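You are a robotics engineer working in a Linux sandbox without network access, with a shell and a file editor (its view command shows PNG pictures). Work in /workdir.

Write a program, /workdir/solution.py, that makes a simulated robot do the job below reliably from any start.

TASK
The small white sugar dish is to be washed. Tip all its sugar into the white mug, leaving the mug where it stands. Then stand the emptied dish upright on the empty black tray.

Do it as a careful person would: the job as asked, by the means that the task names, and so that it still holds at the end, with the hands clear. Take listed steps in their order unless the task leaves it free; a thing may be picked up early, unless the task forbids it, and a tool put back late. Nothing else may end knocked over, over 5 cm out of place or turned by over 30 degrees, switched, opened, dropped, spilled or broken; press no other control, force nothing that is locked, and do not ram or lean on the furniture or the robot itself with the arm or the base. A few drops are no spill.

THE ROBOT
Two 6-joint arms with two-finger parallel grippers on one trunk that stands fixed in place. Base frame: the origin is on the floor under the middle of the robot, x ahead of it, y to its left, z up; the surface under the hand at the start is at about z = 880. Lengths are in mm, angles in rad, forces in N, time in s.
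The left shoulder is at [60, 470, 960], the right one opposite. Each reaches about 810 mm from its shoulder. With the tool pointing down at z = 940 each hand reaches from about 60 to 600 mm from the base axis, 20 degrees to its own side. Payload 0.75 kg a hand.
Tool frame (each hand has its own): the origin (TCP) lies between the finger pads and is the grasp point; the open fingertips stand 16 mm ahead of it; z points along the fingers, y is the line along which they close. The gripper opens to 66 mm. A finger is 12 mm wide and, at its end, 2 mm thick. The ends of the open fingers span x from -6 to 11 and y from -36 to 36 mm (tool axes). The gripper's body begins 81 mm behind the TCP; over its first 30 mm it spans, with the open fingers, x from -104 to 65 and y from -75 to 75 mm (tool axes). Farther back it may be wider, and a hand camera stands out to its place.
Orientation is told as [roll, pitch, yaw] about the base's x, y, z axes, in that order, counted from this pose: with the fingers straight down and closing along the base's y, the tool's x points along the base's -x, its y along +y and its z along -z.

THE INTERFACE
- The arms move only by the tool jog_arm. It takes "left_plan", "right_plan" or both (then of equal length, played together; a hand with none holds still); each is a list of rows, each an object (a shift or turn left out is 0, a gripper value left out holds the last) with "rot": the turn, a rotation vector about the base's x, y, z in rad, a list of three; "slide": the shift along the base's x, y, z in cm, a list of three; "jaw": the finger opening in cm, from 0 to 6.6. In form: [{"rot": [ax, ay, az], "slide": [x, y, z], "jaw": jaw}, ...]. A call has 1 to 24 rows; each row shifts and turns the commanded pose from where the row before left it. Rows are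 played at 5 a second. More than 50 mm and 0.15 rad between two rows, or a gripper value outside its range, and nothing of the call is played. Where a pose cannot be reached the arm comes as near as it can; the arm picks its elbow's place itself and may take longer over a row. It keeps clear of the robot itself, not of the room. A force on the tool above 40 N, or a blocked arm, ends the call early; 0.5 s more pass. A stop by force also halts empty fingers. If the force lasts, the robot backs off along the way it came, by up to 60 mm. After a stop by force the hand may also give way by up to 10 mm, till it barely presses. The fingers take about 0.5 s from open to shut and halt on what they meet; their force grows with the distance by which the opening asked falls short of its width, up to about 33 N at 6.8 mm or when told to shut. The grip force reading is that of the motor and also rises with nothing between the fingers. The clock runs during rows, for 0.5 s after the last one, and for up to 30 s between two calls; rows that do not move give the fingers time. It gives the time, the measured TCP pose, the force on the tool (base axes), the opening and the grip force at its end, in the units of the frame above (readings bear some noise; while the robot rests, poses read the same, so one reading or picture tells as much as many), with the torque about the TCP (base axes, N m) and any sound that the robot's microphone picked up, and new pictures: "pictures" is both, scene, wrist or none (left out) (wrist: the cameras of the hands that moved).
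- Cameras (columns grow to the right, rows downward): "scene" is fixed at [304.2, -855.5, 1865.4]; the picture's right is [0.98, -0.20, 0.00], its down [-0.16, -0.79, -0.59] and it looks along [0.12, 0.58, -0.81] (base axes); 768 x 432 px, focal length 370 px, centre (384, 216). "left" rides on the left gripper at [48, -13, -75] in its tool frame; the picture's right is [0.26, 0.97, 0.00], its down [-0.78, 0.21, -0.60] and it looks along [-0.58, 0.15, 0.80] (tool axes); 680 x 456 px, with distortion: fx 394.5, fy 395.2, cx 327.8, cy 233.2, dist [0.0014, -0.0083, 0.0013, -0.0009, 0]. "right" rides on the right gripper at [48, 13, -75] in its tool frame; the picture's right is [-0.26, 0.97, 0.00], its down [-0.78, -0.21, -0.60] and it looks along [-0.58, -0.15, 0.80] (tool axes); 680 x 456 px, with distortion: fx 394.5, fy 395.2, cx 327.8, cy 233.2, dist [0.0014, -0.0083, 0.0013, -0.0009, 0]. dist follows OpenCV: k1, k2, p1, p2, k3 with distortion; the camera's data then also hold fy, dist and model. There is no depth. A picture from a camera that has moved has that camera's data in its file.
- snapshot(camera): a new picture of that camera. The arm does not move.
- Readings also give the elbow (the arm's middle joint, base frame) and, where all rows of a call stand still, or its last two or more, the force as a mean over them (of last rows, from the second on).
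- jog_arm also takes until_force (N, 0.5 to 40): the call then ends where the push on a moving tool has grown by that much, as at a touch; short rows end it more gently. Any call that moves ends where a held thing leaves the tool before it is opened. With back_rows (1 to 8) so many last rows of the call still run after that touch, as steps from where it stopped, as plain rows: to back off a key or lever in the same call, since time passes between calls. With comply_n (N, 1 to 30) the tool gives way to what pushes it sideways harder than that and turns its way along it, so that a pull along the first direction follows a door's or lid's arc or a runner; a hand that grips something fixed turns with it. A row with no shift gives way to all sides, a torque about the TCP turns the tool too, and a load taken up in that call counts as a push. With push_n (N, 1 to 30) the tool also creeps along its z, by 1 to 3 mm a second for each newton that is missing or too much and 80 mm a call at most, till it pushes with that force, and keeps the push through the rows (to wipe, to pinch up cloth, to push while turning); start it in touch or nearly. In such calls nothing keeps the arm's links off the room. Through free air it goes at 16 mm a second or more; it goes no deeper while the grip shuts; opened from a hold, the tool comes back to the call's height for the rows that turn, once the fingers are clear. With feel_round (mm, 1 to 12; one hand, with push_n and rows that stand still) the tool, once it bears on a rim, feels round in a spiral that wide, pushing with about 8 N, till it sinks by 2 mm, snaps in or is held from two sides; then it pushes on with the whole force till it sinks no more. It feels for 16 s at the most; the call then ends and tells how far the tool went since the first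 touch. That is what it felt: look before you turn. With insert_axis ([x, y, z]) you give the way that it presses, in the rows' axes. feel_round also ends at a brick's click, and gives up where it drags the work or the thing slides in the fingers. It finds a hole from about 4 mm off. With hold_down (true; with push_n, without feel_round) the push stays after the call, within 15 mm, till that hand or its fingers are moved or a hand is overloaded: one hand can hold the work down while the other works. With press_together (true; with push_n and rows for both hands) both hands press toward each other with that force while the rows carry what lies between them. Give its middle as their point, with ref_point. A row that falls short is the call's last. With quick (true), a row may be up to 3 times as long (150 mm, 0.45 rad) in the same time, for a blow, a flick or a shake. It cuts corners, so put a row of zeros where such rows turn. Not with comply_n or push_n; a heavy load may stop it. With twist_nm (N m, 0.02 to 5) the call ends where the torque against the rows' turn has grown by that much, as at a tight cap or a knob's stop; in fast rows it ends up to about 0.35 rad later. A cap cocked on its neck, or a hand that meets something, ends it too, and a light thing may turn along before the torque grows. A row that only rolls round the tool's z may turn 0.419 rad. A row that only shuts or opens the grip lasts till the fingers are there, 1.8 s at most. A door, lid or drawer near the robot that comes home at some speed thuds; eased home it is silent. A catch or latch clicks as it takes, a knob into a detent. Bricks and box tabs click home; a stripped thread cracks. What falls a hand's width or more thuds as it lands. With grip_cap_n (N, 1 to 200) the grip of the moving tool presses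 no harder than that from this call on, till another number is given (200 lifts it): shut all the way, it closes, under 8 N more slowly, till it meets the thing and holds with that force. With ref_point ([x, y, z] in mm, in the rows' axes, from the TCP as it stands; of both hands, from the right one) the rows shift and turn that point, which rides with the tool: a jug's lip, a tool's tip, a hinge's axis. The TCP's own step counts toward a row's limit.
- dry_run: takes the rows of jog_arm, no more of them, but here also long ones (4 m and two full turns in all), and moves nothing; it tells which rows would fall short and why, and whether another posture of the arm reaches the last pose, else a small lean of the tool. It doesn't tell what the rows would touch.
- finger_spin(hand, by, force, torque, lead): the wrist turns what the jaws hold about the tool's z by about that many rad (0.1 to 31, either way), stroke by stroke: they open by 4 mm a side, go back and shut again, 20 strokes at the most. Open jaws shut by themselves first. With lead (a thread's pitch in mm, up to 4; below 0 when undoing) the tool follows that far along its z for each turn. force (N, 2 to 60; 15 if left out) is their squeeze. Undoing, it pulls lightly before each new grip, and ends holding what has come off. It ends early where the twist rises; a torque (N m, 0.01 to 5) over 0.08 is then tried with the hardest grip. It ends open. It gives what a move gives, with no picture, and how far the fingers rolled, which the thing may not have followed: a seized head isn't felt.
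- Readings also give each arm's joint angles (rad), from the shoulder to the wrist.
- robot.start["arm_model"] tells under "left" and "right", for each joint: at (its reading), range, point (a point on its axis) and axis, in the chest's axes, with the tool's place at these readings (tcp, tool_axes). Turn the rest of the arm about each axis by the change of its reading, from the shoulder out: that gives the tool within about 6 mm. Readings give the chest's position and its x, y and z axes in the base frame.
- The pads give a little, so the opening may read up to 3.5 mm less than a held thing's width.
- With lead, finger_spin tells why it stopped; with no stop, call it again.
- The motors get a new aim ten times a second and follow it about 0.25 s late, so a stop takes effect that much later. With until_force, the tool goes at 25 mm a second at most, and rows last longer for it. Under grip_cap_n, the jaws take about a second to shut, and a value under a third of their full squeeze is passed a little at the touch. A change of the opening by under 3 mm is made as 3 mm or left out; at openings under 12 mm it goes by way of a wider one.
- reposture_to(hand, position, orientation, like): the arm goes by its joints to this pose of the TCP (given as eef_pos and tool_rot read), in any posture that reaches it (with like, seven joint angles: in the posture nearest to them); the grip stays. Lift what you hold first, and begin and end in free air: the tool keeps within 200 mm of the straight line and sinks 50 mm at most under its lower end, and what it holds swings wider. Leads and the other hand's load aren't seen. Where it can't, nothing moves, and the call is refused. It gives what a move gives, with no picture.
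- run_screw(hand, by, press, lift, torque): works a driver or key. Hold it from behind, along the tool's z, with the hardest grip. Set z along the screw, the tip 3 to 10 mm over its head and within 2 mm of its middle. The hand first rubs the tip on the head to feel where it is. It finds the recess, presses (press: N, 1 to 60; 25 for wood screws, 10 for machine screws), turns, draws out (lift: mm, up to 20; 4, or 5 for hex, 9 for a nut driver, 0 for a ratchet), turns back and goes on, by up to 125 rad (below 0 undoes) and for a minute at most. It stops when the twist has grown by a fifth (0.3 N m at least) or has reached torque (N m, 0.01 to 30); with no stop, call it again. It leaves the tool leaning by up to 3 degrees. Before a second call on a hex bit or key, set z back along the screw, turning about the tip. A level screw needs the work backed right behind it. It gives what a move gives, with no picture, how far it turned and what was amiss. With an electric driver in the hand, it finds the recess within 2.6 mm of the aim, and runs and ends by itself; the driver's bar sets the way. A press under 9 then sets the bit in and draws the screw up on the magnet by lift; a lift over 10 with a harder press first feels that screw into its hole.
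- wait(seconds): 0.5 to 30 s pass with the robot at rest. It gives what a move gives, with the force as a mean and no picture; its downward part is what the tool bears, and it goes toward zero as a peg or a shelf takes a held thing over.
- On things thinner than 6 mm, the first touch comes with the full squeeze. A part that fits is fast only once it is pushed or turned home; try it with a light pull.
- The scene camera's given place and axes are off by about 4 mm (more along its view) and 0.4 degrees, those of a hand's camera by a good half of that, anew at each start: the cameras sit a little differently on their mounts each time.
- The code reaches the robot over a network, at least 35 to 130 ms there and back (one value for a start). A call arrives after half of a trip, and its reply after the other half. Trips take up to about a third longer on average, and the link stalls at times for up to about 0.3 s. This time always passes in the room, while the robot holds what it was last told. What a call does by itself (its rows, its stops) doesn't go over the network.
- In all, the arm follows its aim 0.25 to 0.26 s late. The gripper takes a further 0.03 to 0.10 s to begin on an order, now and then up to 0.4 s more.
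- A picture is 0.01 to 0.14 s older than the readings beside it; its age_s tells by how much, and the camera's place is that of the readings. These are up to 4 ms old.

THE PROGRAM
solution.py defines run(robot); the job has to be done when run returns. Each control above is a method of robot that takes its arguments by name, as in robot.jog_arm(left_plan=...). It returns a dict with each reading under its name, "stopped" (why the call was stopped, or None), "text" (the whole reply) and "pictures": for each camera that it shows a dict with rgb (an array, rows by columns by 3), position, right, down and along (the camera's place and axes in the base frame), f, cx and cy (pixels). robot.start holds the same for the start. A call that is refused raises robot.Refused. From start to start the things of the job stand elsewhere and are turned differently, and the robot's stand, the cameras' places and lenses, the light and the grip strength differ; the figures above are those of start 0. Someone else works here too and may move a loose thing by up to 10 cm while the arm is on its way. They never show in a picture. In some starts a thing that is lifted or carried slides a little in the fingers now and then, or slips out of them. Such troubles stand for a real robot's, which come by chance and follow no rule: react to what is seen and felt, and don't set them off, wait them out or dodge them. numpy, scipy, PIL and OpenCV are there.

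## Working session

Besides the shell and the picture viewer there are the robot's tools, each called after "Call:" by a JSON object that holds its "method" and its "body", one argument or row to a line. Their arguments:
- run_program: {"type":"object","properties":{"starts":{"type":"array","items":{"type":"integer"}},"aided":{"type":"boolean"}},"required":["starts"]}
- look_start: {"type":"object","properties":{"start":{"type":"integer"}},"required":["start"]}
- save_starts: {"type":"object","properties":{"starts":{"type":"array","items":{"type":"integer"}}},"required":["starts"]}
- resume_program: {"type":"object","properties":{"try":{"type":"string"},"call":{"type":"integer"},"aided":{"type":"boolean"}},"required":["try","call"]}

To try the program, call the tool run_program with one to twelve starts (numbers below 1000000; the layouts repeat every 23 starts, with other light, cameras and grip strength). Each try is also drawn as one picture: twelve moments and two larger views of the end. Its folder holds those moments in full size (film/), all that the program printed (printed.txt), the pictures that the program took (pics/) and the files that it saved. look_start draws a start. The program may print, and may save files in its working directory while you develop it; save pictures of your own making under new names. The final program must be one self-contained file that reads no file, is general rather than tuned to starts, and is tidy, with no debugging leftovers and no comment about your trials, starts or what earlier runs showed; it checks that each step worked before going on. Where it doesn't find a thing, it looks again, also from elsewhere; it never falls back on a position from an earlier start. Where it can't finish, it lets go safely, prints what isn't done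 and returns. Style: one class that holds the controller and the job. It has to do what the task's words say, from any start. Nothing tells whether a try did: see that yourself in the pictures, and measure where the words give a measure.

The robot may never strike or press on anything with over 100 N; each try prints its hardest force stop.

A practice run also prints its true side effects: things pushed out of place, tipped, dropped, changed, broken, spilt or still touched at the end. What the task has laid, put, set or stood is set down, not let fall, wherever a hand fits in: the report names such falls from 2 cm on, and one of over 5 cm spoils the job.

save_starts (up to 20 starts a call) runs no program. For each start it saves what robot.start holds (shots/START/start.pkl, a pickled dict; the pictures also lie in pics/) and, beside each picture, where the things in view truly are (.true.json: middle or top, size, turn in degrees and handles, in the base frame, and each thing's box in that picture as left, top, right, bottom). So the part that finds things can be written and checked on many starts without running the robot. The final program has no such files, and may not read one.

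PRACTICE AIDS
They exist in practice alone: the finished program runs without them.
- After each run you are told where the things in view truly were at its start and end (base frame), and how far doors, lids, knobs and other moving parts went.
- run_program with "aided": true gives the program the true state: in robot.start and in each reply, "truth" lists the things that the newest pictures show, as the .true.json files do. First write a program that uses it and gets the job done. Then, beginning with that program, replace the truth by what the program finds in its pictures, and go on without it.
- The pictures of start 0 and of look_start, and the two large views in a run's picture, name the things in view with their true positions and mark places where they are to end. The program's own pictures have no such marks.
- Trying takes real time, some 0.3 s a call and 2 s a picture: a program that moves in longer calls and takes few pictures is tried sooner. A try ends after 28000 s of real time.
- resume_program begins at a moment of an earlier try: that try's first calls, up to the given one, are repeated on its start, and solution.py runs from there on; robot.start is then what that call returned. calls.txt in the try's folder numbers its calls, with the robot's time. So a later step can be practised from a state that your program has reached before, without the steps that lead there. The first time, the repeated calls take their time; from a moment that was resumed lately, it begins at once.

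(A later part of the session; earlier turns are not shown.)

```bash
cd /workdir && ls dev runs && cat dev/main.py
```

```text
dev:
ba.py
base.py
ctl.py
debug.py
e1.py
e2.py
e3.py
e4.py
layouts.py
main.py
replay.py
show.py
t1.py
t10.py
t11.py
t12.py
t2.py
t3.py
t4.py
t5.py
t6.py
t7.py
t8.py
t9.py
vis.py

runs:
003_start1
004_start1
004_start16
005_start1
005_start16
008_start1
008_start5
009_start1
009_start18
009_start5
"""Tip the sugar dish into the mug, then stand the dish on the black tray.

The dish is wider than the jaws, so it is pinched by its wall. Dish and mug are
found by their bright rims. Every rim that is seen updates one Kalman filter over
the places of the things, the dish's seat in the fingers, the joints' zero errors
and the cameras' mounting errors. Lengths are in mm, poses are 4 x 4 matrices.
"""
from itertools import product
from types import SimpleNamespace

import cv2
import numpy as np
from scipy.ndimage import gaussian_filter1d, map_coordinates, uniform_filter1d
from scipy.spatial.transform import Rotation

X, Y, Z = np.eye(3)
HANDS = ("right", "left")
MIRROR = {"right": 1, "left": -1}
TOOL_DOWN = np.diag([-1.0, 1.0, -1.0])
TOOL_IN_LINK = np.array([[0.0, 0, 1], [0, 1, 0], [-1, 0, 0]])
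JOINT_FRICTION = np.array([0.004, 0.014, 0.005, 0.003, 0.004, 0.003])
LEAD_LIMIT = np.array([20, 20, 25, 0.06, 0.06, 0.06])
LEAST_ELBOW, LEAST_WRIST = 0.56, 0.3  # straighter than this, a joint is near its singularity
WRIST_REACH = 587

# The hand as boxes (x, y and z ranges in the tool frame), and a finger as two convex pieces.
HAND_BOXES = [(-8, 12, -20, 20, -15, 16), (-16, 20, -36, 36, -50, -15),
              (-24, 28, -55, 55, -81, -50), (-33, 35, -75, 75, -112, -81),
              (-106, -30, -23, 23, -132, -81), (35, 65, -26, 26, -100, -66),
              (-35, 35, -40, 40, -240, -112)]
FINGER_PIECES = [[(3, -1, 17), (11, -1, 17), (11, 3, 17), (3, -1, -45), (-37, 13, -45), (25, 27, -45)],
                 [(3, -1, -53), (19, 18, -35), (23, 35, -36), (7, 44, -35), (22, -1, -70),
                  (22, 27, -70), (-20, -1, -60), (-20, 30, -60)]]
ARM_RADIUS = 42

TABLE_Z = 880.0
WORK_MIDDLE = np.array([450.0, 0.0, TABLE_Z])
# Outer radius and width of the rim, height, and the outline as (radius, depth under the rim).
SHAPES = {"dish": SimpleNamespace(radius=43.3, band=2.3, height=45, outline=[(43.3, 0), (39.5, 33), (25, 45)]),
          "mug": SimpleNamespace(radius=37.2, band=3.7, height=88, outline=[(37.2, 0), (37, 84), (34, 88)])}
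MUG_ENVELOPE = [(37, 0), (58, 7), (72, 20)]  # with its handle on any side
TRAY_SIZE, TRAY_RIM, TRAY_FLOOR = np.array([328.0, 267.0]), 18, 4

GRIP_LEAN, GRIP_DEPTH, WALL_FLARE = np.radians(33), 10, 0.11
JAW_OPEN, JAW_ASTRIDE = 66, 28
HOVER, LIFT_OFF, CRUISE = 65, 20, 113
# Tilt in degrees against the height of the pouring lip over the mug's rim.
LIP_HEIGHT = ([0, 30, 45, 60, 75, 90, 102, 111, 121, 131], [68, 56, 45, 33, 21, 13, 12, 17, 28, 40])
LIP_SETBACK = 10
TILT_AIMED, TILT_MOST = 52, 131
TILT_STOPS = (30, 52, 64, 73, 80, 87, 94, 102, 111, 121)
SETBACKS_ALLOWED = 10


def turn(vector):
    return cv2.Rodrigues(np.asarray(vector, float))[0]


def turn_vector(rot):
    return Rotation.from_matrix(rot).as_rotvec()


def pose(rot=np.eye(3), at=(0, 0, 0)):
    result = np.eye(4)
    result[:3, :3], result[:3, 3] = rot, at
    return result


def inverse(frame):
    return pose(frame[:3, :3].T, -frame[:3, :3].T @ frame[:3, 3])


def carry(frame, points):
    return np.asarray(points, float) @ frame[:3, :3].T + frame[:3, 3]


def shifted(frame, shift, spin=(0, 0, 0)):
    """The frame moved, and turned about its own origin, along the base's axes."""
    return pose(turn(spin) @ frame[:3, :3], frame[:3, 3] + shift)


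def gap(start, end):
    """Shift and turn that lead from one frame to another."""
    return end[:3, 3] - start[:3, 3], turn_vector(end[:3, :3] @ start[:3, :3].T)


def line(start, end, step=25.0, angle_step=0.1):
    shift, spin = gap(start, end)
    count = int(max(1, np.ceil(np.linalg.norm(shift) / step), np.ceil(np.linalg.norm(spin) / angle_step)))
    return [shifted(start, shift * k / count, spin * k / count) for k in range(1, count + 1)]


def spokes(count):
    angle = np.arange(count) * 2 * np.pi / count
    return np.column_stack([np.cos(angle), np.sin(angle), np.zeros(count)])


def body_points(shape):
    return np.vstack([spokes(24) * radius - Z * depth for radius, depth in shape.outline])


def box_points(box, spacing):
    axes = [np.linspace(low, high, int((high - low) / spacing) + 2) for low, high in zip(box[::2], box[1::2])]
    return np.array(list(product(*axes)))


def jacobian(function, state):
    base = function(state)
    return base, np.stack([(function(state + step) - base) / 1e-4 for step in np.eye(len(state)) * 1e-4], -1)


def sample(image, pixels):
    return map_coordinates(image, [pixels[..., 1], pixels[..., 0]], order=1, mode="nearest")


def pixels_of(view, points):
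    """Picture places of points that are given in the camera's frame."""
    depth = np.maximum(points[..., 2], 3.0)
    x, y = points[..., 0] / depth, points[..., 1] / depth
    k1, k2, p1, p2, k3 = view.dist
    r = np.minimum(x * x + y * y, 2.0)
    gain = 1 + r * (k1 + r * (k2 + r * k3))
    bent = [x * gain + 2 * p1 * x * y + p2 * (r + 2 * x * x), y * gain + p1 * (r + 2 * y * y) + 2 * p2 * x * y]
    return np.stack(bent, -1) * view.focal + view.centre


def rays_of(view, pixels):
    matrix = np.array([[view.focal[0], 0, view.centre[0]], [0, view.focal[1], view.centre[1]], [0, 0, 1]])
    flat = cv2.undistortPoints(pixels.reshape(-1, 1, 2), matrix, view.dist).reshape(-1, 2)
    return np.column_stack([flat, np.ones(len(flat))])


def wall_grip(hand):
    """The dish's rim in the frame of a tool that pinches its wall, leaning along the rim."""
    side = -MIRROR[hand]
    flare = turn(X * side * WALL_FLARE)
    wall = SHAPES["dish"].radius - SHAPES["dish"].band / 2
    return inverse(pose(flare @ turn(-Y * GRIP_LEAN) @ TOOL_DOWN, -Y * side * wall - flare @ Z * GRIP_DEPTH))


HAND_POINTS = np.vstack([box_points(box, 25) for box in HAND_BOXES])


class SugarDishJob:
    """The controller of both arms and the job that it does with them."""

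    def __init__(self, robot):
        self.robot = robot
        self.reading = robot.start
        self.random = np.random.default_rng(0)
        self.arms = {hand: self.describe_arm(hand) for hand in HANDS}
        self.worker, self.helper = HANDS
        self.holder = None
        self.tray = None
        self.origin = None
        self.seen = set()
        self.emptied = False

        mount = [1.6] * 3 + [0.003] * 3
        joints = [0.008, 0.012, 0.012, 0.015, 0.015, 0.08]
        spreads = {"right": joints, "left": joints, "right mount": mount, "left mount": mount,
                   "scene mount": [3, 3, 7] + [0.006] * 3, "table": [3],
                   "dish": [1, 1, 0.3], "mug": [1, 1, 0.3], "seat": [1, 1, 1, 0.01, 0.01]}
        ends = np.cumsum([len(spread) for spread in spreads.values()])
        self.slot = {name: slice(end - len(spreads[name]), end) for name, end in zip(spreads, ends)}
        self.state = np.zeros(ends[-1])
        self.covariance = np.diag(np.concatenate(list(spreads.values())) ** 2)
        self.grip = np.eye(4)

    # ------------------------------------------------------------------ kinematics

    def describe_arm(self, hand):
        model = self.reading["arm_model"][hand]
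        point = np.array(model["point"], float) + self.reading["chest position"]
        upper = point[3] - point[1]
        outward = turn(Z * MIRROR[hand] * model["at"][0]) @ X
        low, high = np.delete(np.array(model["range"]), 2, 0).T
        low[2], low[4] = LEAST_ELBOW, LEAST_WRIST
        tool = self.read_pose(hand)
        return SimpleNamespace(
            shoulder=point[1], upper=np.linalg.norm(upper), fore=np.linalg.norm(point[5] - point[3]),
            crank=np.arctan2(upper @ outward, upper[2]) - model["at"][1],
            hand=np.linalg.norm(np.array(model["tcp"]) - model["point"][5]), low=low, high=high,
            lens=inverse(tool) @ self.picture_pose(self.reading["pictures"][hand]),
            command=tool, lead=np.zeros(6), heading=np.zeros(6))

    def read_pose(self, hand):
        rot = Rotation.from_euler("xyz", self.reading[f"{hand}_tool_rot"]).as_matrix()
        return pose(rot @ TOOL_DOWN, self.reading[f"{hand}_eef_pos"])

    def links(self, hand, q):
        """Elbow, wrist and tool pose at these joint angles."""
        arm, sign = self.arms[hand], MIRROR[hand]
        swing = turn(Z * sign * q[0])
        elbow = arm.shoulder + swing @ turn(Y * (q[1] + arm.crank)) @ Z * arm.upper
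        fore = swing @ turn(Y * (q[1] + q[2] - np.pi / 2))
        wrist = elbow + fore[:, 0] * arm.fore
        rot = fore @ turn(X * sign * q[3]) @ turn(Y * q[4]) @ turn(X * sign * q[5]) @ TOOL_IN_LINK
        return elbow, wrist, pose(rot, wrist + rot[:, 2] * arm.hand)

    def joints_for(self, hand, tool):
        """Joint angles for a tool pose; the elbow comes out straight where it is out of reach."""
        arm, sign = self.arms[hand], MIRROR[hand]
        wrist = tool[:3, 3] - tool[:3, 2] * arm.hand - arm.shoulder
        swing = np.arctan2(wrist[1], wrist[0])
        cosine = (wrist @ wrist - arm.upper ** 2 - arm.fore ** 2) / (2 * arm.upper * arm.fore)
        bend = np.arccos(np.clip(cosine, -1, 1))
        rise = (np.arctan2(np.hypot(*wrist[:2]), wrist[2])
                - np.arctan2(arm.fore * np.sin(bend), arm.upper + arm.fore * np.cos(bend)))
        rest = (turn(Z * swing) @ turn(Y * (rise + bend - np.pi / 2))).T @ tool[:3, :3] @ TOOL_IN_LINK.T
        return np.array([sign * swing, rise - arm.crank, bend + arm.crank,
                         sign * np.arctan2(rest[1, 0], -rest[2, 0]), np.arccos(np.clip(rest[0, 0], -1, 1)),
                         sign * np.arctan2(rest[0, 1], rest[0, 2])])

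    def motors(self, hand):
        return self.joints_for(hand, self.read_pose(hand))

    def motors_for(self, hand, tool):
        return self.joints_for(hand, tool) - self.state[self.slot[hand]]

    def tool(self, hand):
        """Where the tool truly is."""
        return self.links(hand, self.motors(hand) + self.state[self.slot[hand]])[2]

    def bearing(self, hand, place):
        return np.arctan2(*(place[:2] - self.arms[hand].shoulder[:2])[::-1])

    # ------------------------------------------------------------------ the estimate

    def restart(self, name, value, spread):
        """Forget what was known of one part of the state."""
        slot = self.slot[name]
        self.state[slot] = value
        self.covariance[slot, :] = self.covariance[:, slot] = 0
        self.loosen(name, spread)

    def loosen(self, name, spread):
        slot = self.slot[name]
        self.covariance[slot, slot] += np.eye(slot.stop - slot.start) * np.square(spread)

    def table(self):
        return TABLE_Z + self.state[self.slot["table"]][0]

    def seat(self, state=None):
        """The dish's rim in the frame of the tool that holds it."""
        seat = (self.state if state is None else state)[self.slot["seat"]]
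        return self.grip @ pose(turn([seat[3], seat[4], 0]), seat[:3])

    def rim(self, thing, state=None, motors=None):
        """Frame in the middle of a thing's rim, with z out of its mouth."""
        state = self.state if state is None else state
        if thing == "dish" and self.holder:
            q = motors[self.holder] if motors else self.motors(self.holder)
            return self.links(self.holder, q + state[self.slot[self.holder]])[2] @ self.seat(state)
        level = TABLE_Z + state[self.slot["table"]][0] + SHAPES[thing].height
        return pose(at=state[self.slot[thing]] + Z * level)

    def place(self, thing):
        return self.rim(thing)[:3, 3]

    def camera(self, view, state=None):
        state = self.state if state is None else state
        error = state[self.slot[f"{view.name} mount"]]
        frame = view.frame
        if view.name in HANDS:
            q = view.motors[view.name] + state[self.slot[view.name]]
            frame = self.links(view.name, q)[2] @ self.arms[view.name].lens
        return frame @ pose(turn(error[3:]), error[:3])

    # ------------------------------------------------------------------ pictures

    @staticmethod
    def picture_pose(picture):
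        axes = np.column_stack([picture["right"], picture["down"], picture["along"]])
        return pose(Rotation.from_matrix(axes).as_matrix(), picture["position"])

    def look(self, name):
        return self.view_of(name, self.robot.snapshot(camera=name)["pictures"][name])

    def view_of(self, name, picture):
        view = SimpleNamespace(
            name=name, rgb=picture["rgb"].astype(np.float32), frame=self.picture_pose(picture),
            focal=np.array([picture["f"], picture.get("fy", picture["f"])]),
            centre=np.array([picture["cx"], picture["cy"]]), dist=np.array(picture.get("dist", np.zeros(5)), float),
            motors={hand: self.motors(hand) for hand in HANDS})
        if name in HANDS:
            view.motors[name] = self.joints_for(name, view.frame @ inverse(self.arms[name].lens))
        view.grey = view.rgb.mean(2)
        view.log = np.log(view.grey + 12)
        view.robot = self.robot_pieces(view)
        return view

    def robot_pieces(self, view):
        """The parts of the robot that may be in the way of a camera, as convex point sets."""
        pieces = []
        cube = box_points((-ARM_RADIUS, ARM_RADIUS) * 3, 999) * 0.8
        for hand in HANDS:
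            elbow, wrist, tool = self.links(hand, view.motors[hand] + self.state[self.slot[hand]])
            half = Y * self.reading[f"{hand}_width"] / 2
            pieces += [carry(tool, (piece + half) * [1, sign, 1]) for piece in FINGER_PIECES for sign in (1, -1)]
            if hand != view.name:
                pieces += [carry(tool, box_points(box, 999)) for box in HAND_BOXES[3:]]
                pieces += [np.vstack([cube + elbow, cube + end]) for end in (wrist, self.arms[hand].shoulder)]
        return pieces

    def unhidden(self, view, wanted=None):
        """Mask of the pixels where neither the robot nor another vessel can hide the wanted thing."""
        eye = inverse(self.camera(view))
        pieces = list(view.robot)
        for thing in self.seen - {wanted}:
            rim = self.rim(thing, motors=view.motors)
            if wanted in self.seen:
                behind = self.rim(wanted, motors=view.motors)
                if np.linalg.norm((eye @ rim)[:3, 3]) > np.linalg.norm((eye @ behind)[:3, 3]):
                    continue
            pieces.append(carry(rim, body_points(SHAPES[thing])))
        hidden = np.zeros(view.grey.shape, np.uint8)
        for piece in pieces:
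            points = carry(eye, piece)
            if np.mean(points[:, 2] > 0) > 0.7:
                corners = np.clip(pixels_of(view, points), -5000, 5000).astype(np.int32)
                cv2.fillConvexPoly(hidden, cv2.convexHull(corners), 1)
        hidden = cv2.dilate(hidden, np.ones((5, 5) if view.name == "scene" else (11, 11)))
< truncated lines 363-693 >
...r spot, far in zip(spots, reach) if far < 660]
        best = (0, None)
        for bare, spot in sorted(zip(self.bare_share(view, spots), spots), key=lambda pair: -pair[0]):
            worth = 4 * bare - 2.8 - np.linalg.norm(spot - place) / 600
            if worth > best[0]:
                ease = min(self.plan_stand(self.worker, spot, wall_grip(self.worker))[0],
                           self.plan_stand(hand, spot, seat)[0])
                best = max(best, (worth - 1.5 * max(0, 0.9 - ease), spot), key=lambda option: option[0])
        if best[1] is None:
            raise RuntimeError("no bare spot is in the reach of both hands")
        return best[1]

    def pour_tool(self, plan, tilt, drawn=True):
        """Where the tool belongs at this tilt of the dish, in degrees."""
        outflow = turn(Z * plan.yaw) @ plan.lip
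        rot = turn(np.cross(Z, outflow) * np.radians(tilt)) @ turn(Z * plan.yaw)
        lip = plan.mug - outflow * LIP_SETBACK + Z * np.interp(tilt, *LIP_HEIGHT)
        tool = pose(rot, lip - rot @ plan.lip * SHAPES["dish"].radius) @ inverse(self.seat())
        return self.drawn_in(self.holder, tool) if drawn else tool

    def plan_pour(self, hand):
        """The way of tipping that best keeps off the joints' limits, the mug and whatever stands behind it."""
        mug, options = self.place("mug"), []
        for swing, lip in product(np.radians(np.arange(-75, 61, 7.5)), np.radians([50, 60, 70, 80, 90])):
            plan = SimpleNamespace(mug=mug, yaw=self.bearing(hand, mug) + MIRROR[hand] * swing,
                                   lip=turn(-Z * MIRROR[hand] * lip) @ X)
            tools = [self.pour_tool(plan, tilt) for tilt in (0, *TILT_STOPS, TILT_MOST)]
            ease = self.ease(hand, tools)
            early, flowing = (max(np.linalg.norm(gap(self.pour_tool(plan, tilt), self.pour_tool(plan, tilt, False))[0])
                                  for tilt in tilts) for tilts in ((55,), (73, 95, 115)))
            if ease > 0.15 and flowing < 6:
                beyond = max(carry(tool, HAND_POINTS)[:, 0].max() for tool in tools) - max(mug[0] + 50, 620)
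                wrist = min(self.motors_for(hand, tool)[4] for tool in tools)
                worth = ease + 0.4 * min(wrist, 0.7) - max(0, beyond) / 150 - early / 80 - 0.3 * abs(lip - 1.25)
                options.append((worth, plan))
        if not options:
            raise RuntimeError("the mug stands where the hand cannot tip the dish over it")
        return max(options, key=lambda option: option[0])[1]

    # ------------------------------------------------------------------ moving

    def follow(self, hand, tools, jaw=None, rest=0, in_air=True):
        """Lead the tool through these poses, making up for the joints' friction and sag."""
        arm, q = self.arms[hand], self.motors(hand)
        grip = {} if jaw is None else {"jaw": jaw / 10}
        rows = []
        for tool in tools:
            previous, q = q, self.motors_for(hand, tool)
            arm.heading = np.clip(arm.heading + (q - previous) / 0.002, -1, 1)
            aim = shifted(self.links(hand, q + JOINT_FRICTION * arm.heading)[2], arm.lead[:3], arm.lead[3:])
            for step in line(arm.command, aim, 45, 0.14):
                shift, spin = gap(arm.command, step)
                rows.append({"slide": list(shift / 10), "rot": list(spin), **grip})
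                arm.command = step
        self.play(hand, rows + [{"slide": [0, 0, 0], **grip}] * rest)
        if tools and in_air:
            miss = np.concatenate(gap(self.read_pose(hand), self.links(hand, q)[2]))
            arm.lead = np.clip(arm.lead + miss, -LEAD_LIMIT, LEAD_LIMIT)

    def play(self, hand, rows):
        """Send rows to an arm; a call that ends early, or a dish that is gone, is a setback."""
        arm = self.arms[hand]
        for first in range(0, len(rows), 24):
            self.reading = self.robot.jog_arm(**{f"{hand}_plan": rows[first:first + 24]})
            trouble = self.reading["stopped"] or ("out of reach" in self.reading["text"] and "a pose is out of reach")
            if trouble:
                arm.command, arm.lead, arm.heading = self.read_pose(hand), np.zeros(6), np.zeros(6)
            if hand == self.holder and self.reading[f"{hand}_width"] < 1.2:
                self.let_go(40)
                trouble = "the dish has slipped from the fingers"
            if trouble:
                raise RuntimeError(trouble)

    def settle(self, hand, tool, tolerance=1.5):
        for _ in range(3):
            if np.linalg.norm(gap(self.tool(hand), tool)[0]) < tolerance:
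                break
            self.follow(hand, [tool], rest=1)

    def move(self, hand, tool, step=25.0, **options):
        self.follow(hand, line(self.tool(hand), tool, step, step / 250), **options)

    def travel(self, hand, goal, jaw=None):
        """Up, across above the mug's height and down to a pose."""
        start = self.tool(hand)
        above, beyond = self.raised(hand, start), self.raised(hand, goal)
        if np.linalg.norm(gap(start, above)[0]) > 3:
            self.follow(hand, line(start, above, 18))
        path = self.sweep(hand, above, beyond)
        if np.linalg.norm(gap(beyond, goal)[0]) > 3:
            self.follow(hand, path, jaw)
            path = line(beyond, goal, 18)
        self.follow(hand, path, jaw, rest=2)

    def stand_by(self, hand, target, swing=0.0):
        """Draw an empty hand back near its shoulder, with its camera on a place."""
        eye = self.arms[hand].shoulder + turn(Z * (self.bearing(hand, target) + swing)) @ X * 200 + Z * 280
        self.travel(hand, self.aimed(hand, eye, target), JAW_OPEN)

    def let_go(self, spread):
        """Take the dish as standing about where the fingers had it."""
        place = self.place("dish")
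        self.holder = None
        self.restart("dish", [*place[:2], 0], [spread, spread, 0.5])
        if self.dish_on_tray():
            self.state[self.slot["dish"]][2] = TRAY_FLOOR

    # ------------------------------------------------------------------ the job

    def survey(self):
        """Find the dish, the mug and the tray, looking from elsewhere for what is hidden."""
        views = {name: self.view_of(name, self.robot.start["pictures"][name]) for name in ("scene", *HANDS)}
        for swing in (0.0, 0.9, -0.5, None):
            for view in views.values():
                if view.name == "scene" or len(self.seen) < 2:
                    self.sight_all(view)
            if self.tray is None:
                self.sight_tray([views["scene"]]) or self.sight_tray(list(views.values()))
            if (len(self.seen) == 2 and self.tray is not None) or swing is None:
                break
            for hand in HANDS:
                target = WORK_MIDDLE if len(self.seen) < 2 else self.arms[hand].shoulder * Y + WORK_MIDDLE
                self.stand_by(hand, target, -MIRROR[hand] * swing)
            views = {name: self.look(name) for name in views}
        missing = [name for name in ("dish", "mug") if name not in self.seen] + ["black tray"] * (self.tray is None)
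        if missing:
            raise RuntimeError(f"not found: {', '.join(missing)}")
        self.worker, self.helper = sorted(HANDS, key=lambda hand: np.linalg.norm(
            self.arms[hand].shoulder - self.tray[:3, 3]))

    def locate(self, thing):
        """Make sure of a standing thing's place, looking from elsewhere if need be."""
        free = [hand for hand in (self.helper, self.worker) if hand != self.holder]
        for swing in (None, 0.0, 0.9):
            for hand in free if swing is not None else []:
                self.stand_by(hand, self.place(thing), -MIRROR[hand] * swing)
            if any(self.sight(self.look(name), thing) for name in ("scene", *free)):
                return
        raise RuntimeError(f"the {thing} is not to be seen standing upright")

    def inspect(self, hand, thing):
        """Two close looks at a thing, which also show how the hand's joints and camera are off."""
        shown = False
        for swing, slant in ((-0.7, 0.45), (0.7, 0.8)):
            self.travel(hand, self.close_view(hand, self.place(thing), MIRROR[hand] * swing, slant), JAW_OPEN)
            shown = thing in self.sight_all(self.look(hand))
        if not shown:
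            self.locate(thing)

    def fetch(self):
        """Take the dish with the working hand, or with the other where that one cannot."""
        for hand, other in ((self.worker, self.helper), (self.helper, self.worker)):
            if self.plan_stand(hand, self.place("dish"), wall_grip(hand))[0] > 0.45:
                self.stand_by(other, self.place("mug"))
                if not self.emptied and hand == self.worker:
                    self.inspect(hand, "mug")
                self.inspect(hand, "dish")
                self.pick(hand)
                return
        raise RuntimeError("the dish stands where neither hand can take it")

    def pick(self, hand):
        """Pinch the dish's wall, lift it a little and see that it came along."""
        grip = wall_grip(hand)
        place = self.place("dish")
        ease, tool = self.plan_stand(hand, place, grip)
        if ease < 0.25:
            raise RuntimeError("the dish is too hard to reach for this hand")
        hover = tool @ pose(at=-Z * HOVER)
        self.travel(hand, hover, JAW_OPEN)
        self.settle(hand, hover, 3)
        mug = self.place("mug")
        shown = self.sight_all(self.look(hand))
        self.sight(self.look("scene"), "mug")
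        if "dish" not in shown or max(np.linalg.norm(self.place("dish") - place), np.linalg.norm(self.place("mug") - mug)) > 12:
            raise RuntimeError("the dish or the mug is no longer where it stood")
        tool = shifted(tool, self.place("dish") - place)
        near = tool @ pose(at=-Z * 34)
        self.move(hand, near, 12, jaw=JAW_ASTRIDE, rest=1)
        self.settle(hand, near, 2)
        self.move(hand, tool, 7, rest=1)
        if np.linalg.norm(gap(self.tool(hand), tool)[0]) > 7:
            raise RuntimeError("the fingers did not get astride the dish's wall")
        self.settle(hand, tool, 2)
        self.follow(hand, [], jaw=0, rest=6)
        if not 1.5 < self.reading[f"{hand}_width"] < 12:
            self.follow(hand, [], jaw=JAW_ASTRIDE, rest=3)
            raise RuntimeError("the fingers did not close on the dish's wall")
        self.origin = self.place("dish")
        shallow = self.tool(hand)[2, 3] - tool[2, 3]
        self.grip, self.holder = grip, hand
        self.restart("seat", [0, 0, -shallow, 0, 0], [2, 1.5, 1.5, 0.05, 0.05])
        self.move(hand, shifted(self.tool(hand), Z * LIFT_OFF), 5, rest=3)
        self.track_seat(self.look(hand))

    def set_down(self, hand, place):
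        """Stand the dish with its rim at this place, let go and draw back."""
        _, tool = self.plan_stand(hand, place, self.seat())
        upright = tool @ self.seat()
        self.travel(hand, shifted(tool, Z * 30))
        self.track_seat(self.look(hand))
        tool = upright @ inverse(self.seat())
        low = shifted(tool, Z * 10)
        self.move(hand, low, 7, rest=1)
        self.settle(hand, low)
        self.move(hand, shifted(tool, -Z * 1.5), 3, rest=2, in_air=False)
        self.let_go(4)
        self.follow(hand, [], jaw=JAW_ASTRIDE, rest=4)
        self.move(hand, tool @ pose(at=-Z * HOVER), 10)

    def pass_on(self):
        """Stand the dish where the working hand reaches it."""
        hand = self.holder
        self.set_down(hand, self.spot)
        self.stand_by(hand, self.place("mug"))

    def tip(self, hand, plan, start, end):
        pace = 5 if end < start or end <= TILT_AIMED else 2 if end <= 73 else 1
        tilts = np.linspace(start, end, int(np.ceil(abs(end - start) / pace)) + 1)[1:]
        self.follow(hand, [self.pour_tool(plan, tilt) for tilt in tilts], rest=1)

    def pour(self):
        """Tip the dish slowly over the mug until no grain is left in it, and right it again."""
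        hand = self.holder
        self.locate("mug")
        plan = self.plan_pour(hand)
        self.travel(hand, self.pour_tool(plan, 0))
        tilt = 0
        try:
            for stop in (*TILT_STOPS, TILT_MOST):
                view = self.look(hand)
                self.track_seat(view)
                if tilt >= TILT_STOPS[-1] and self.graininess(view) < 0.02:
                    break
                if tilt <= 80:
                    for other in (self.look("scene"), self.look(self.helper), view):
                        self.sight(other, "mug")
                    if np.linalg.norm(self.place("mug") - plan.mug) > 15:
                        raise RuntimeError("the mug has been moved")
                    plan.mug = self.place("mug")
                start, tilt = tilt, stop
                self.tip(hand, plan, start, stop)
                if tilt >= TILT_STOPS[-1]:
                    self.follow(hand, [], rest=5)
            self.emptied = self.graininess(self.look(hand)) < 0.02
        finally:
            if self.holder and tilt:
                plan.mug = plan.mug + Z * 10
                self.tip(hand, plan, min(tilt, np.degrees(np.arccos(self.rim("dish")[2, 2]))), 0)
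        if not self.emptied:
            raise RuntimeError("sugar is left in the dish")

    def put_on_tray(self):
        hand = self.holder
        if not self.sight_tray([self.look("scene")]):
            self.sight_tray([self.look("scene"), self.look(self.helper), self.look(hand)])
        self.set_down(hand, self.tray[:3, 3] * (X + Y) + Z * (self.table() + TRAY_FLOOR + SHAPES["dish"].height))
        self.travel(hand, self.close_view(hand, self.place("dish"), 0, 0.45), JAW_OPEN)
        self.sight(self.look(hand), "dish")

    def step(self):
        """Do what comes next; true once the job is seen to be done."""
        if len(self.seen) < 2 or self.tray is None:
            self.survey()
        elif self.holder == self.helper:
            self.pass_on()
        elif self.holder:
            self.put_on_tray() if self.emptied else self.pour()
        else:
            self.locate("dish")
            if self.emptied and self.dish_on_tray():
                return True
            if self.plan_stand(self.worker, self.place("dish"), wall_grip(self.worker))[0] <= 0.45:
                self.spot = self.plan_pass(self.helper, self.place("dish"), wall_grip(self.helper), self.look("scene"))
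            self.fetch()
        return False

    def run(self):
        setbacks, done = 0, False
        for _ in range(30):
            try:
                done = self.step()
            except (RuntimeError, self.robot.Refused) as setback:
                print(f"Setback: {setback}.")
                setbacks += 1
            if done or setbacks > SETBACKS_ALLOWED:
                break
        self.stand_by(self.worker, self.tray[:3, 3])
        print("Done." if done else "Not done.")


def run(robot):
    SugarDishJob(robot).run()
```

```bash
cd /workdir && cat dev/debug.py dev/replay.py dev/e4.py
```

```text
# ---- practice instrumentation ----
import pickle, time, traceback, copy
np.set_printoptions(linewidth=220, suppress=True, precision=1)
class Spy:
    def __init__(s, robot): s.rb = robot; s.start = robot.start; s.Refused = robot.Refused; s.n = 0; s.truth = {}; s.take(robot.start)
    def take(s, r):
        T = r.get('truth') or []
        if isinstance(T, dict): T = T['things']
        if r.get('pictures'): s.truth = {t['name']: t for t in T}
        return r
    def __getattr__(s, k):
        f = getattr(s.rb, k)
        def g(**kw): s.n += 1; return s.take(f(**kw))
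        return g
class Debug(SugarDishJob):
    def __init__(s, robot): s.records = []; s.depth = 0; super().__init__(robot)
    def say(s, *a): print(f'[{s.robot.n:3d} {s.reading["t"]:5.1f}]', *a)
    def err(s, thing):
        t = s.robot.truth.get({'dish': 'sugar dish'}.get(thing, thing))
        if not t: return ''
        c = np.array(t['centre'], float)
        if thing == 'mug': a = np.radians(t['yaw']); c[:2] -= 17 * np.array([np.cos(a), np.sin(a)])
        rim = s.rim(thing); e = carry(rim, -Z * SHAPES[thing].height / 2) - c
        return f'err {e} tilt {np.degrees(np.arccos(min(1,rim[2,2]))):.1f}/{t["tilt"]}'
    def view_of(s, name, picture):
        v = super().view_of(name, picture); v.n = s.robot.n
        s.records.append(dict(n=v.n, name=name, picture={k: p for k, p in picture.items() if k != 'rgb'}, state=s.state.copy(), covariance=s.covariance.copy(), holder=s.holder, grip=s.grip, seen=set(s.seen), tray=s.tray, truth=s.robot.truth, stage=getattr(s, 'stage', ''),
                              reading={k: p for k, p in s.reading.items() if k not in ('pictures', 'truth')}))
        return v
    def fit_rim(s, view, thing):
        f = super().fit_rim(view, thing); s.fits = getattr(s, 'fits', '') + (f' (m{f.match:.2f} s{f.shown:.2f} u{f.surprise:.1f})' if f else ' (-)'); return f
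    def ring_candidates(s, *a):
        c = super().ring_candidates(*a); s.fits = getattr(s, 'fits', '') + (f' ring{c[0][0]:.2f}' if c else ''); return c
    def sight(s, view, thing):
        s.fits = ''; ok = super().sight(view, thing)
        if ok or 'm' in s.fits: s.say(f'  {view.name} {thing}', 'OK' if ok else '--', s.fits, s.place(thing), s.err(thing))
        return ok
    def track_seat(s, view):
        s.fits = ''; ok = super().track_seat(view)
        s.say(f'  {view.name} seat', 'OK' if ok else '--', s.fits, s.state[s.slot['seat']] * [1, 1, 1, 57.3, 57.3], s.err('dish'), 'w', s.reading[f'{s.holder}_width'], 'grain %.3f' % s.graininess(view)); return ok
    def tray_match(s, *a):
        r = super().tray_match(*a); s.say('  tray', [v.name for v in a[0]], '%.2f' % r[0], r[1][:2, 3] if r[1] is not None else '', s.robot.truth.get('black tray', {}).get('top')); return r
    def plan_pour(s, hand):
        p = super().plan_pour(hand); T = [s.pour_tool(p, t) for t in range(0, 132, 10)]
        s.say('  plan swing %.0f lip %.0f draw %.0f ease %.2f room %.2f' % (np.degrees(p.yaw - s.bearing(hand, p.mug)), np.degrees(np.arctan2(p.lip[1], p.lip[0])), np.linalg.norm(gap(s.pour_tool(p,55),s.pour_tool(p,55,False))[0]), s.ease(hand, T), s.joint_room(hand, T))); return p
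    def follow(s, hand, tools, *a, **k):
        try: super().follow(hand, tools, *a, **k)
        except RuntimeError: s.say('STOP', s.reading['text'].replace('\n', ' | ')); raise
        if VERBOSE:
            d = gap(tools[-1], s.tool(hand)) if tools else (np.zeros(3), np.zeros(3))
            s.say(f'    {hand} n{len(tools)} at {s.tool(hand)[:3,3]} miss {d[0]} {np.degrees(np.linalg.norm(d[1])):.1f} lead {s.arms[hand].lead[:3]} room {s.joint_room(hand, tools) if tools else 0:.2f} F {s.reading[hand+"_ft_force"]} w {s.reading[hand+"_width"]}')
def _stage(name):
    def f(s, *a, **k):
        s.stage = name; s.say(name, *[x for x in a if isinstance(x, str)]); return getattr(SugarDishJob, name)(s, *a, **k)
    setattr(Debug, name, f)
for _n in ('survey', 'locate', 'inspect', 'pick', 'set_down', 'pour', 'put_on_tray', 'stand_by'): _stage(_n)
VERBOSE = True
def run(robot):
    job = Debug(Spy(robot))
    try: job.run()
    except Exception: traceback.print_exc(); print(traceback.format_exc())
    finally:
        job.say('dq', job.state[:12] * 1000, 'table %.1f' % job.table())
        pickle.dump(dict(start={k: ({c: {a: b for a, b in p.items() if a != 'rgb'} for c, p in v.items()} if k == 'pictures' else v) for k, v in robot.start.items()}, records=job.records), open('log.pkl', 'wb'))
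import sys,pickle,time; sys.path.insert(0,'/workdir/dev')
from main import *
np.set_printoptions(linewidth=220,suppress=True,precision=1)
class R: pass
class Log:
    def __init__(s,d):
        s.d='/workdir/runs/'+d; L=pickle.load(open(s.d+'/log.pkl','rb')); s.rec=L['records']; r=R(); r.start=L['start']
        import glob; F=sorted(glob.glob(s.d+'/pics/*.png'),key=lambda f:int(f.split('/')[-1].split('_')[0]))[3:]; s.files={(0,c):f'{s.d}/pics/000_{c}.png' for c in ('scene','left','right')}
        for q,f in zip([q for q in s.rec if q['n']>0],F): assert f.endswith(q['name']+'.png'); s.files[q['n'],q['name']]=f
        for c in r.start['pictures']: r.start['pictures'][c]['rgb']=s.rgb(0,c)
        s.J=SugarDishJob(r); s.state0=s.J.state.copy(); s.cov0=s.J.covariance.copy()
    def rgb(s,n,c): return cv2.imread(s.files[n,c])[...,::-1].copy()
    def view(s,r,restore=True):
        J=s.J; J.reading=r['reading']
        if restore: J.state=r['state'].copy(); J.covariance=r['covariance'].copy(); J.holder=r['holder']; J.grip=r['grip']; J.seen=set(r['seen']); J.tray=r['tray']
        return J.view_of(r['name'],dict(r['picture'],rgb=s.rgb(r['n'],r['name'])))
def true_place(r,thing):
    t=r['truth'].get({'dish':'sugar dish'}.get(thing,thing))
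    if not t: return None
    c=np.array(t['centre'],float)
    if thing=='mug': a=np.radians(t['yaw']); c[:2]-=17*np.array([np.cos(a),np.sin(a)])
    return c
def tile(J,v,items,tag,mask=None,gain=1.0):
    im=(v.rgb*gain).clip(0,255).astype(np.uint8).copy()
    if mask is not None: im[mask<.5]=im[mask<.5]*0.7+np.array([0,0,40])
    for th,st,c in items:
        for u in J.rim_edges(v,th,st).reshape(-1,2)[::2]:
            if np.abs(u).max()<2000: cv2.circle(im,(int(u[0]*16),int(u[1]*16)),14 if v.name!='scene' else 4,c,-1,cv2.LINE_AA,4)
    if v.name=='scene':
        c=J.rim_edges(v,items[0][0],J.state).reshape(-1,2).mean(0).astype(int); im=cv2.resize(cv2.getRectSubPix(im,(170,114),(float(c[0]),float(c[1]))),(680,456),interpolation=cv2.INTER_CUBIC)
    cv2.putText(im,tag,(5,448),0,0.7,(255,255,0),2); return im
def sheet(tiles,name,cols=3):
    T=tiles+[tiles[0]*0]*(-len(tiles)%cols)
    cv2.imwrite(name,np.vstack([np.hstack(T[i:i+cols]) for i in range(0,len(T),cols)])[...,::-1])


def run(robot):
    job = Debug(Spy(robot))
    try:
        job.survey(); rng = np.random.default_rng(1); h = 'right'
        job.stand_by('left', job.place('mug'))
        n = 0
        while n < 30:
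            th = ('mug', 'dish', 'mug')[n % 3]; target = job.place(th)
            sw, sl, ro = rng.uniform(-1.1, 1.1), rng.uniform(0.2, 0.9), rng.uniform(-0.4, 0.4) if n < 12 else rng.uniform(-1.9, 1.0)
            toward = turn(Z * (job.bearing(h, target) + sw)) @ turn(-Y * sl) @ -Z
            eye = target - rng.uniform(200, 260) * toward
            T = job.aimed(h, eye, target); T = pose(at=eye) @ pose(turn(toward * ro)) @ pose(at=-eye) @ T
            path = job.sweep(h, job.tool(h), T)
            if job.ease(h, path) < 1 or min(carry(t, HAND_POINTS)[:, 2].min() for t in path) < 995 or max(carry(t, HAND_POINTS)[:, 0].max() for t in path) > 640: 
                if rng.random() < 0.002: n += 1
                continue
            job.follow(h, path, rest=3); job.look(h); n += 1
    except Exception: print(traceback.format_exc())
    finally:
        pickle.dump(dict(start={k: ({c: {a: b for a, b in p.items() if a != 'rgb'} for c, p in v.items()} if k == 'pictures' else v) for k, v in robot.start.items()}, records=job.records), open('log.pkl', 'wb'))
```

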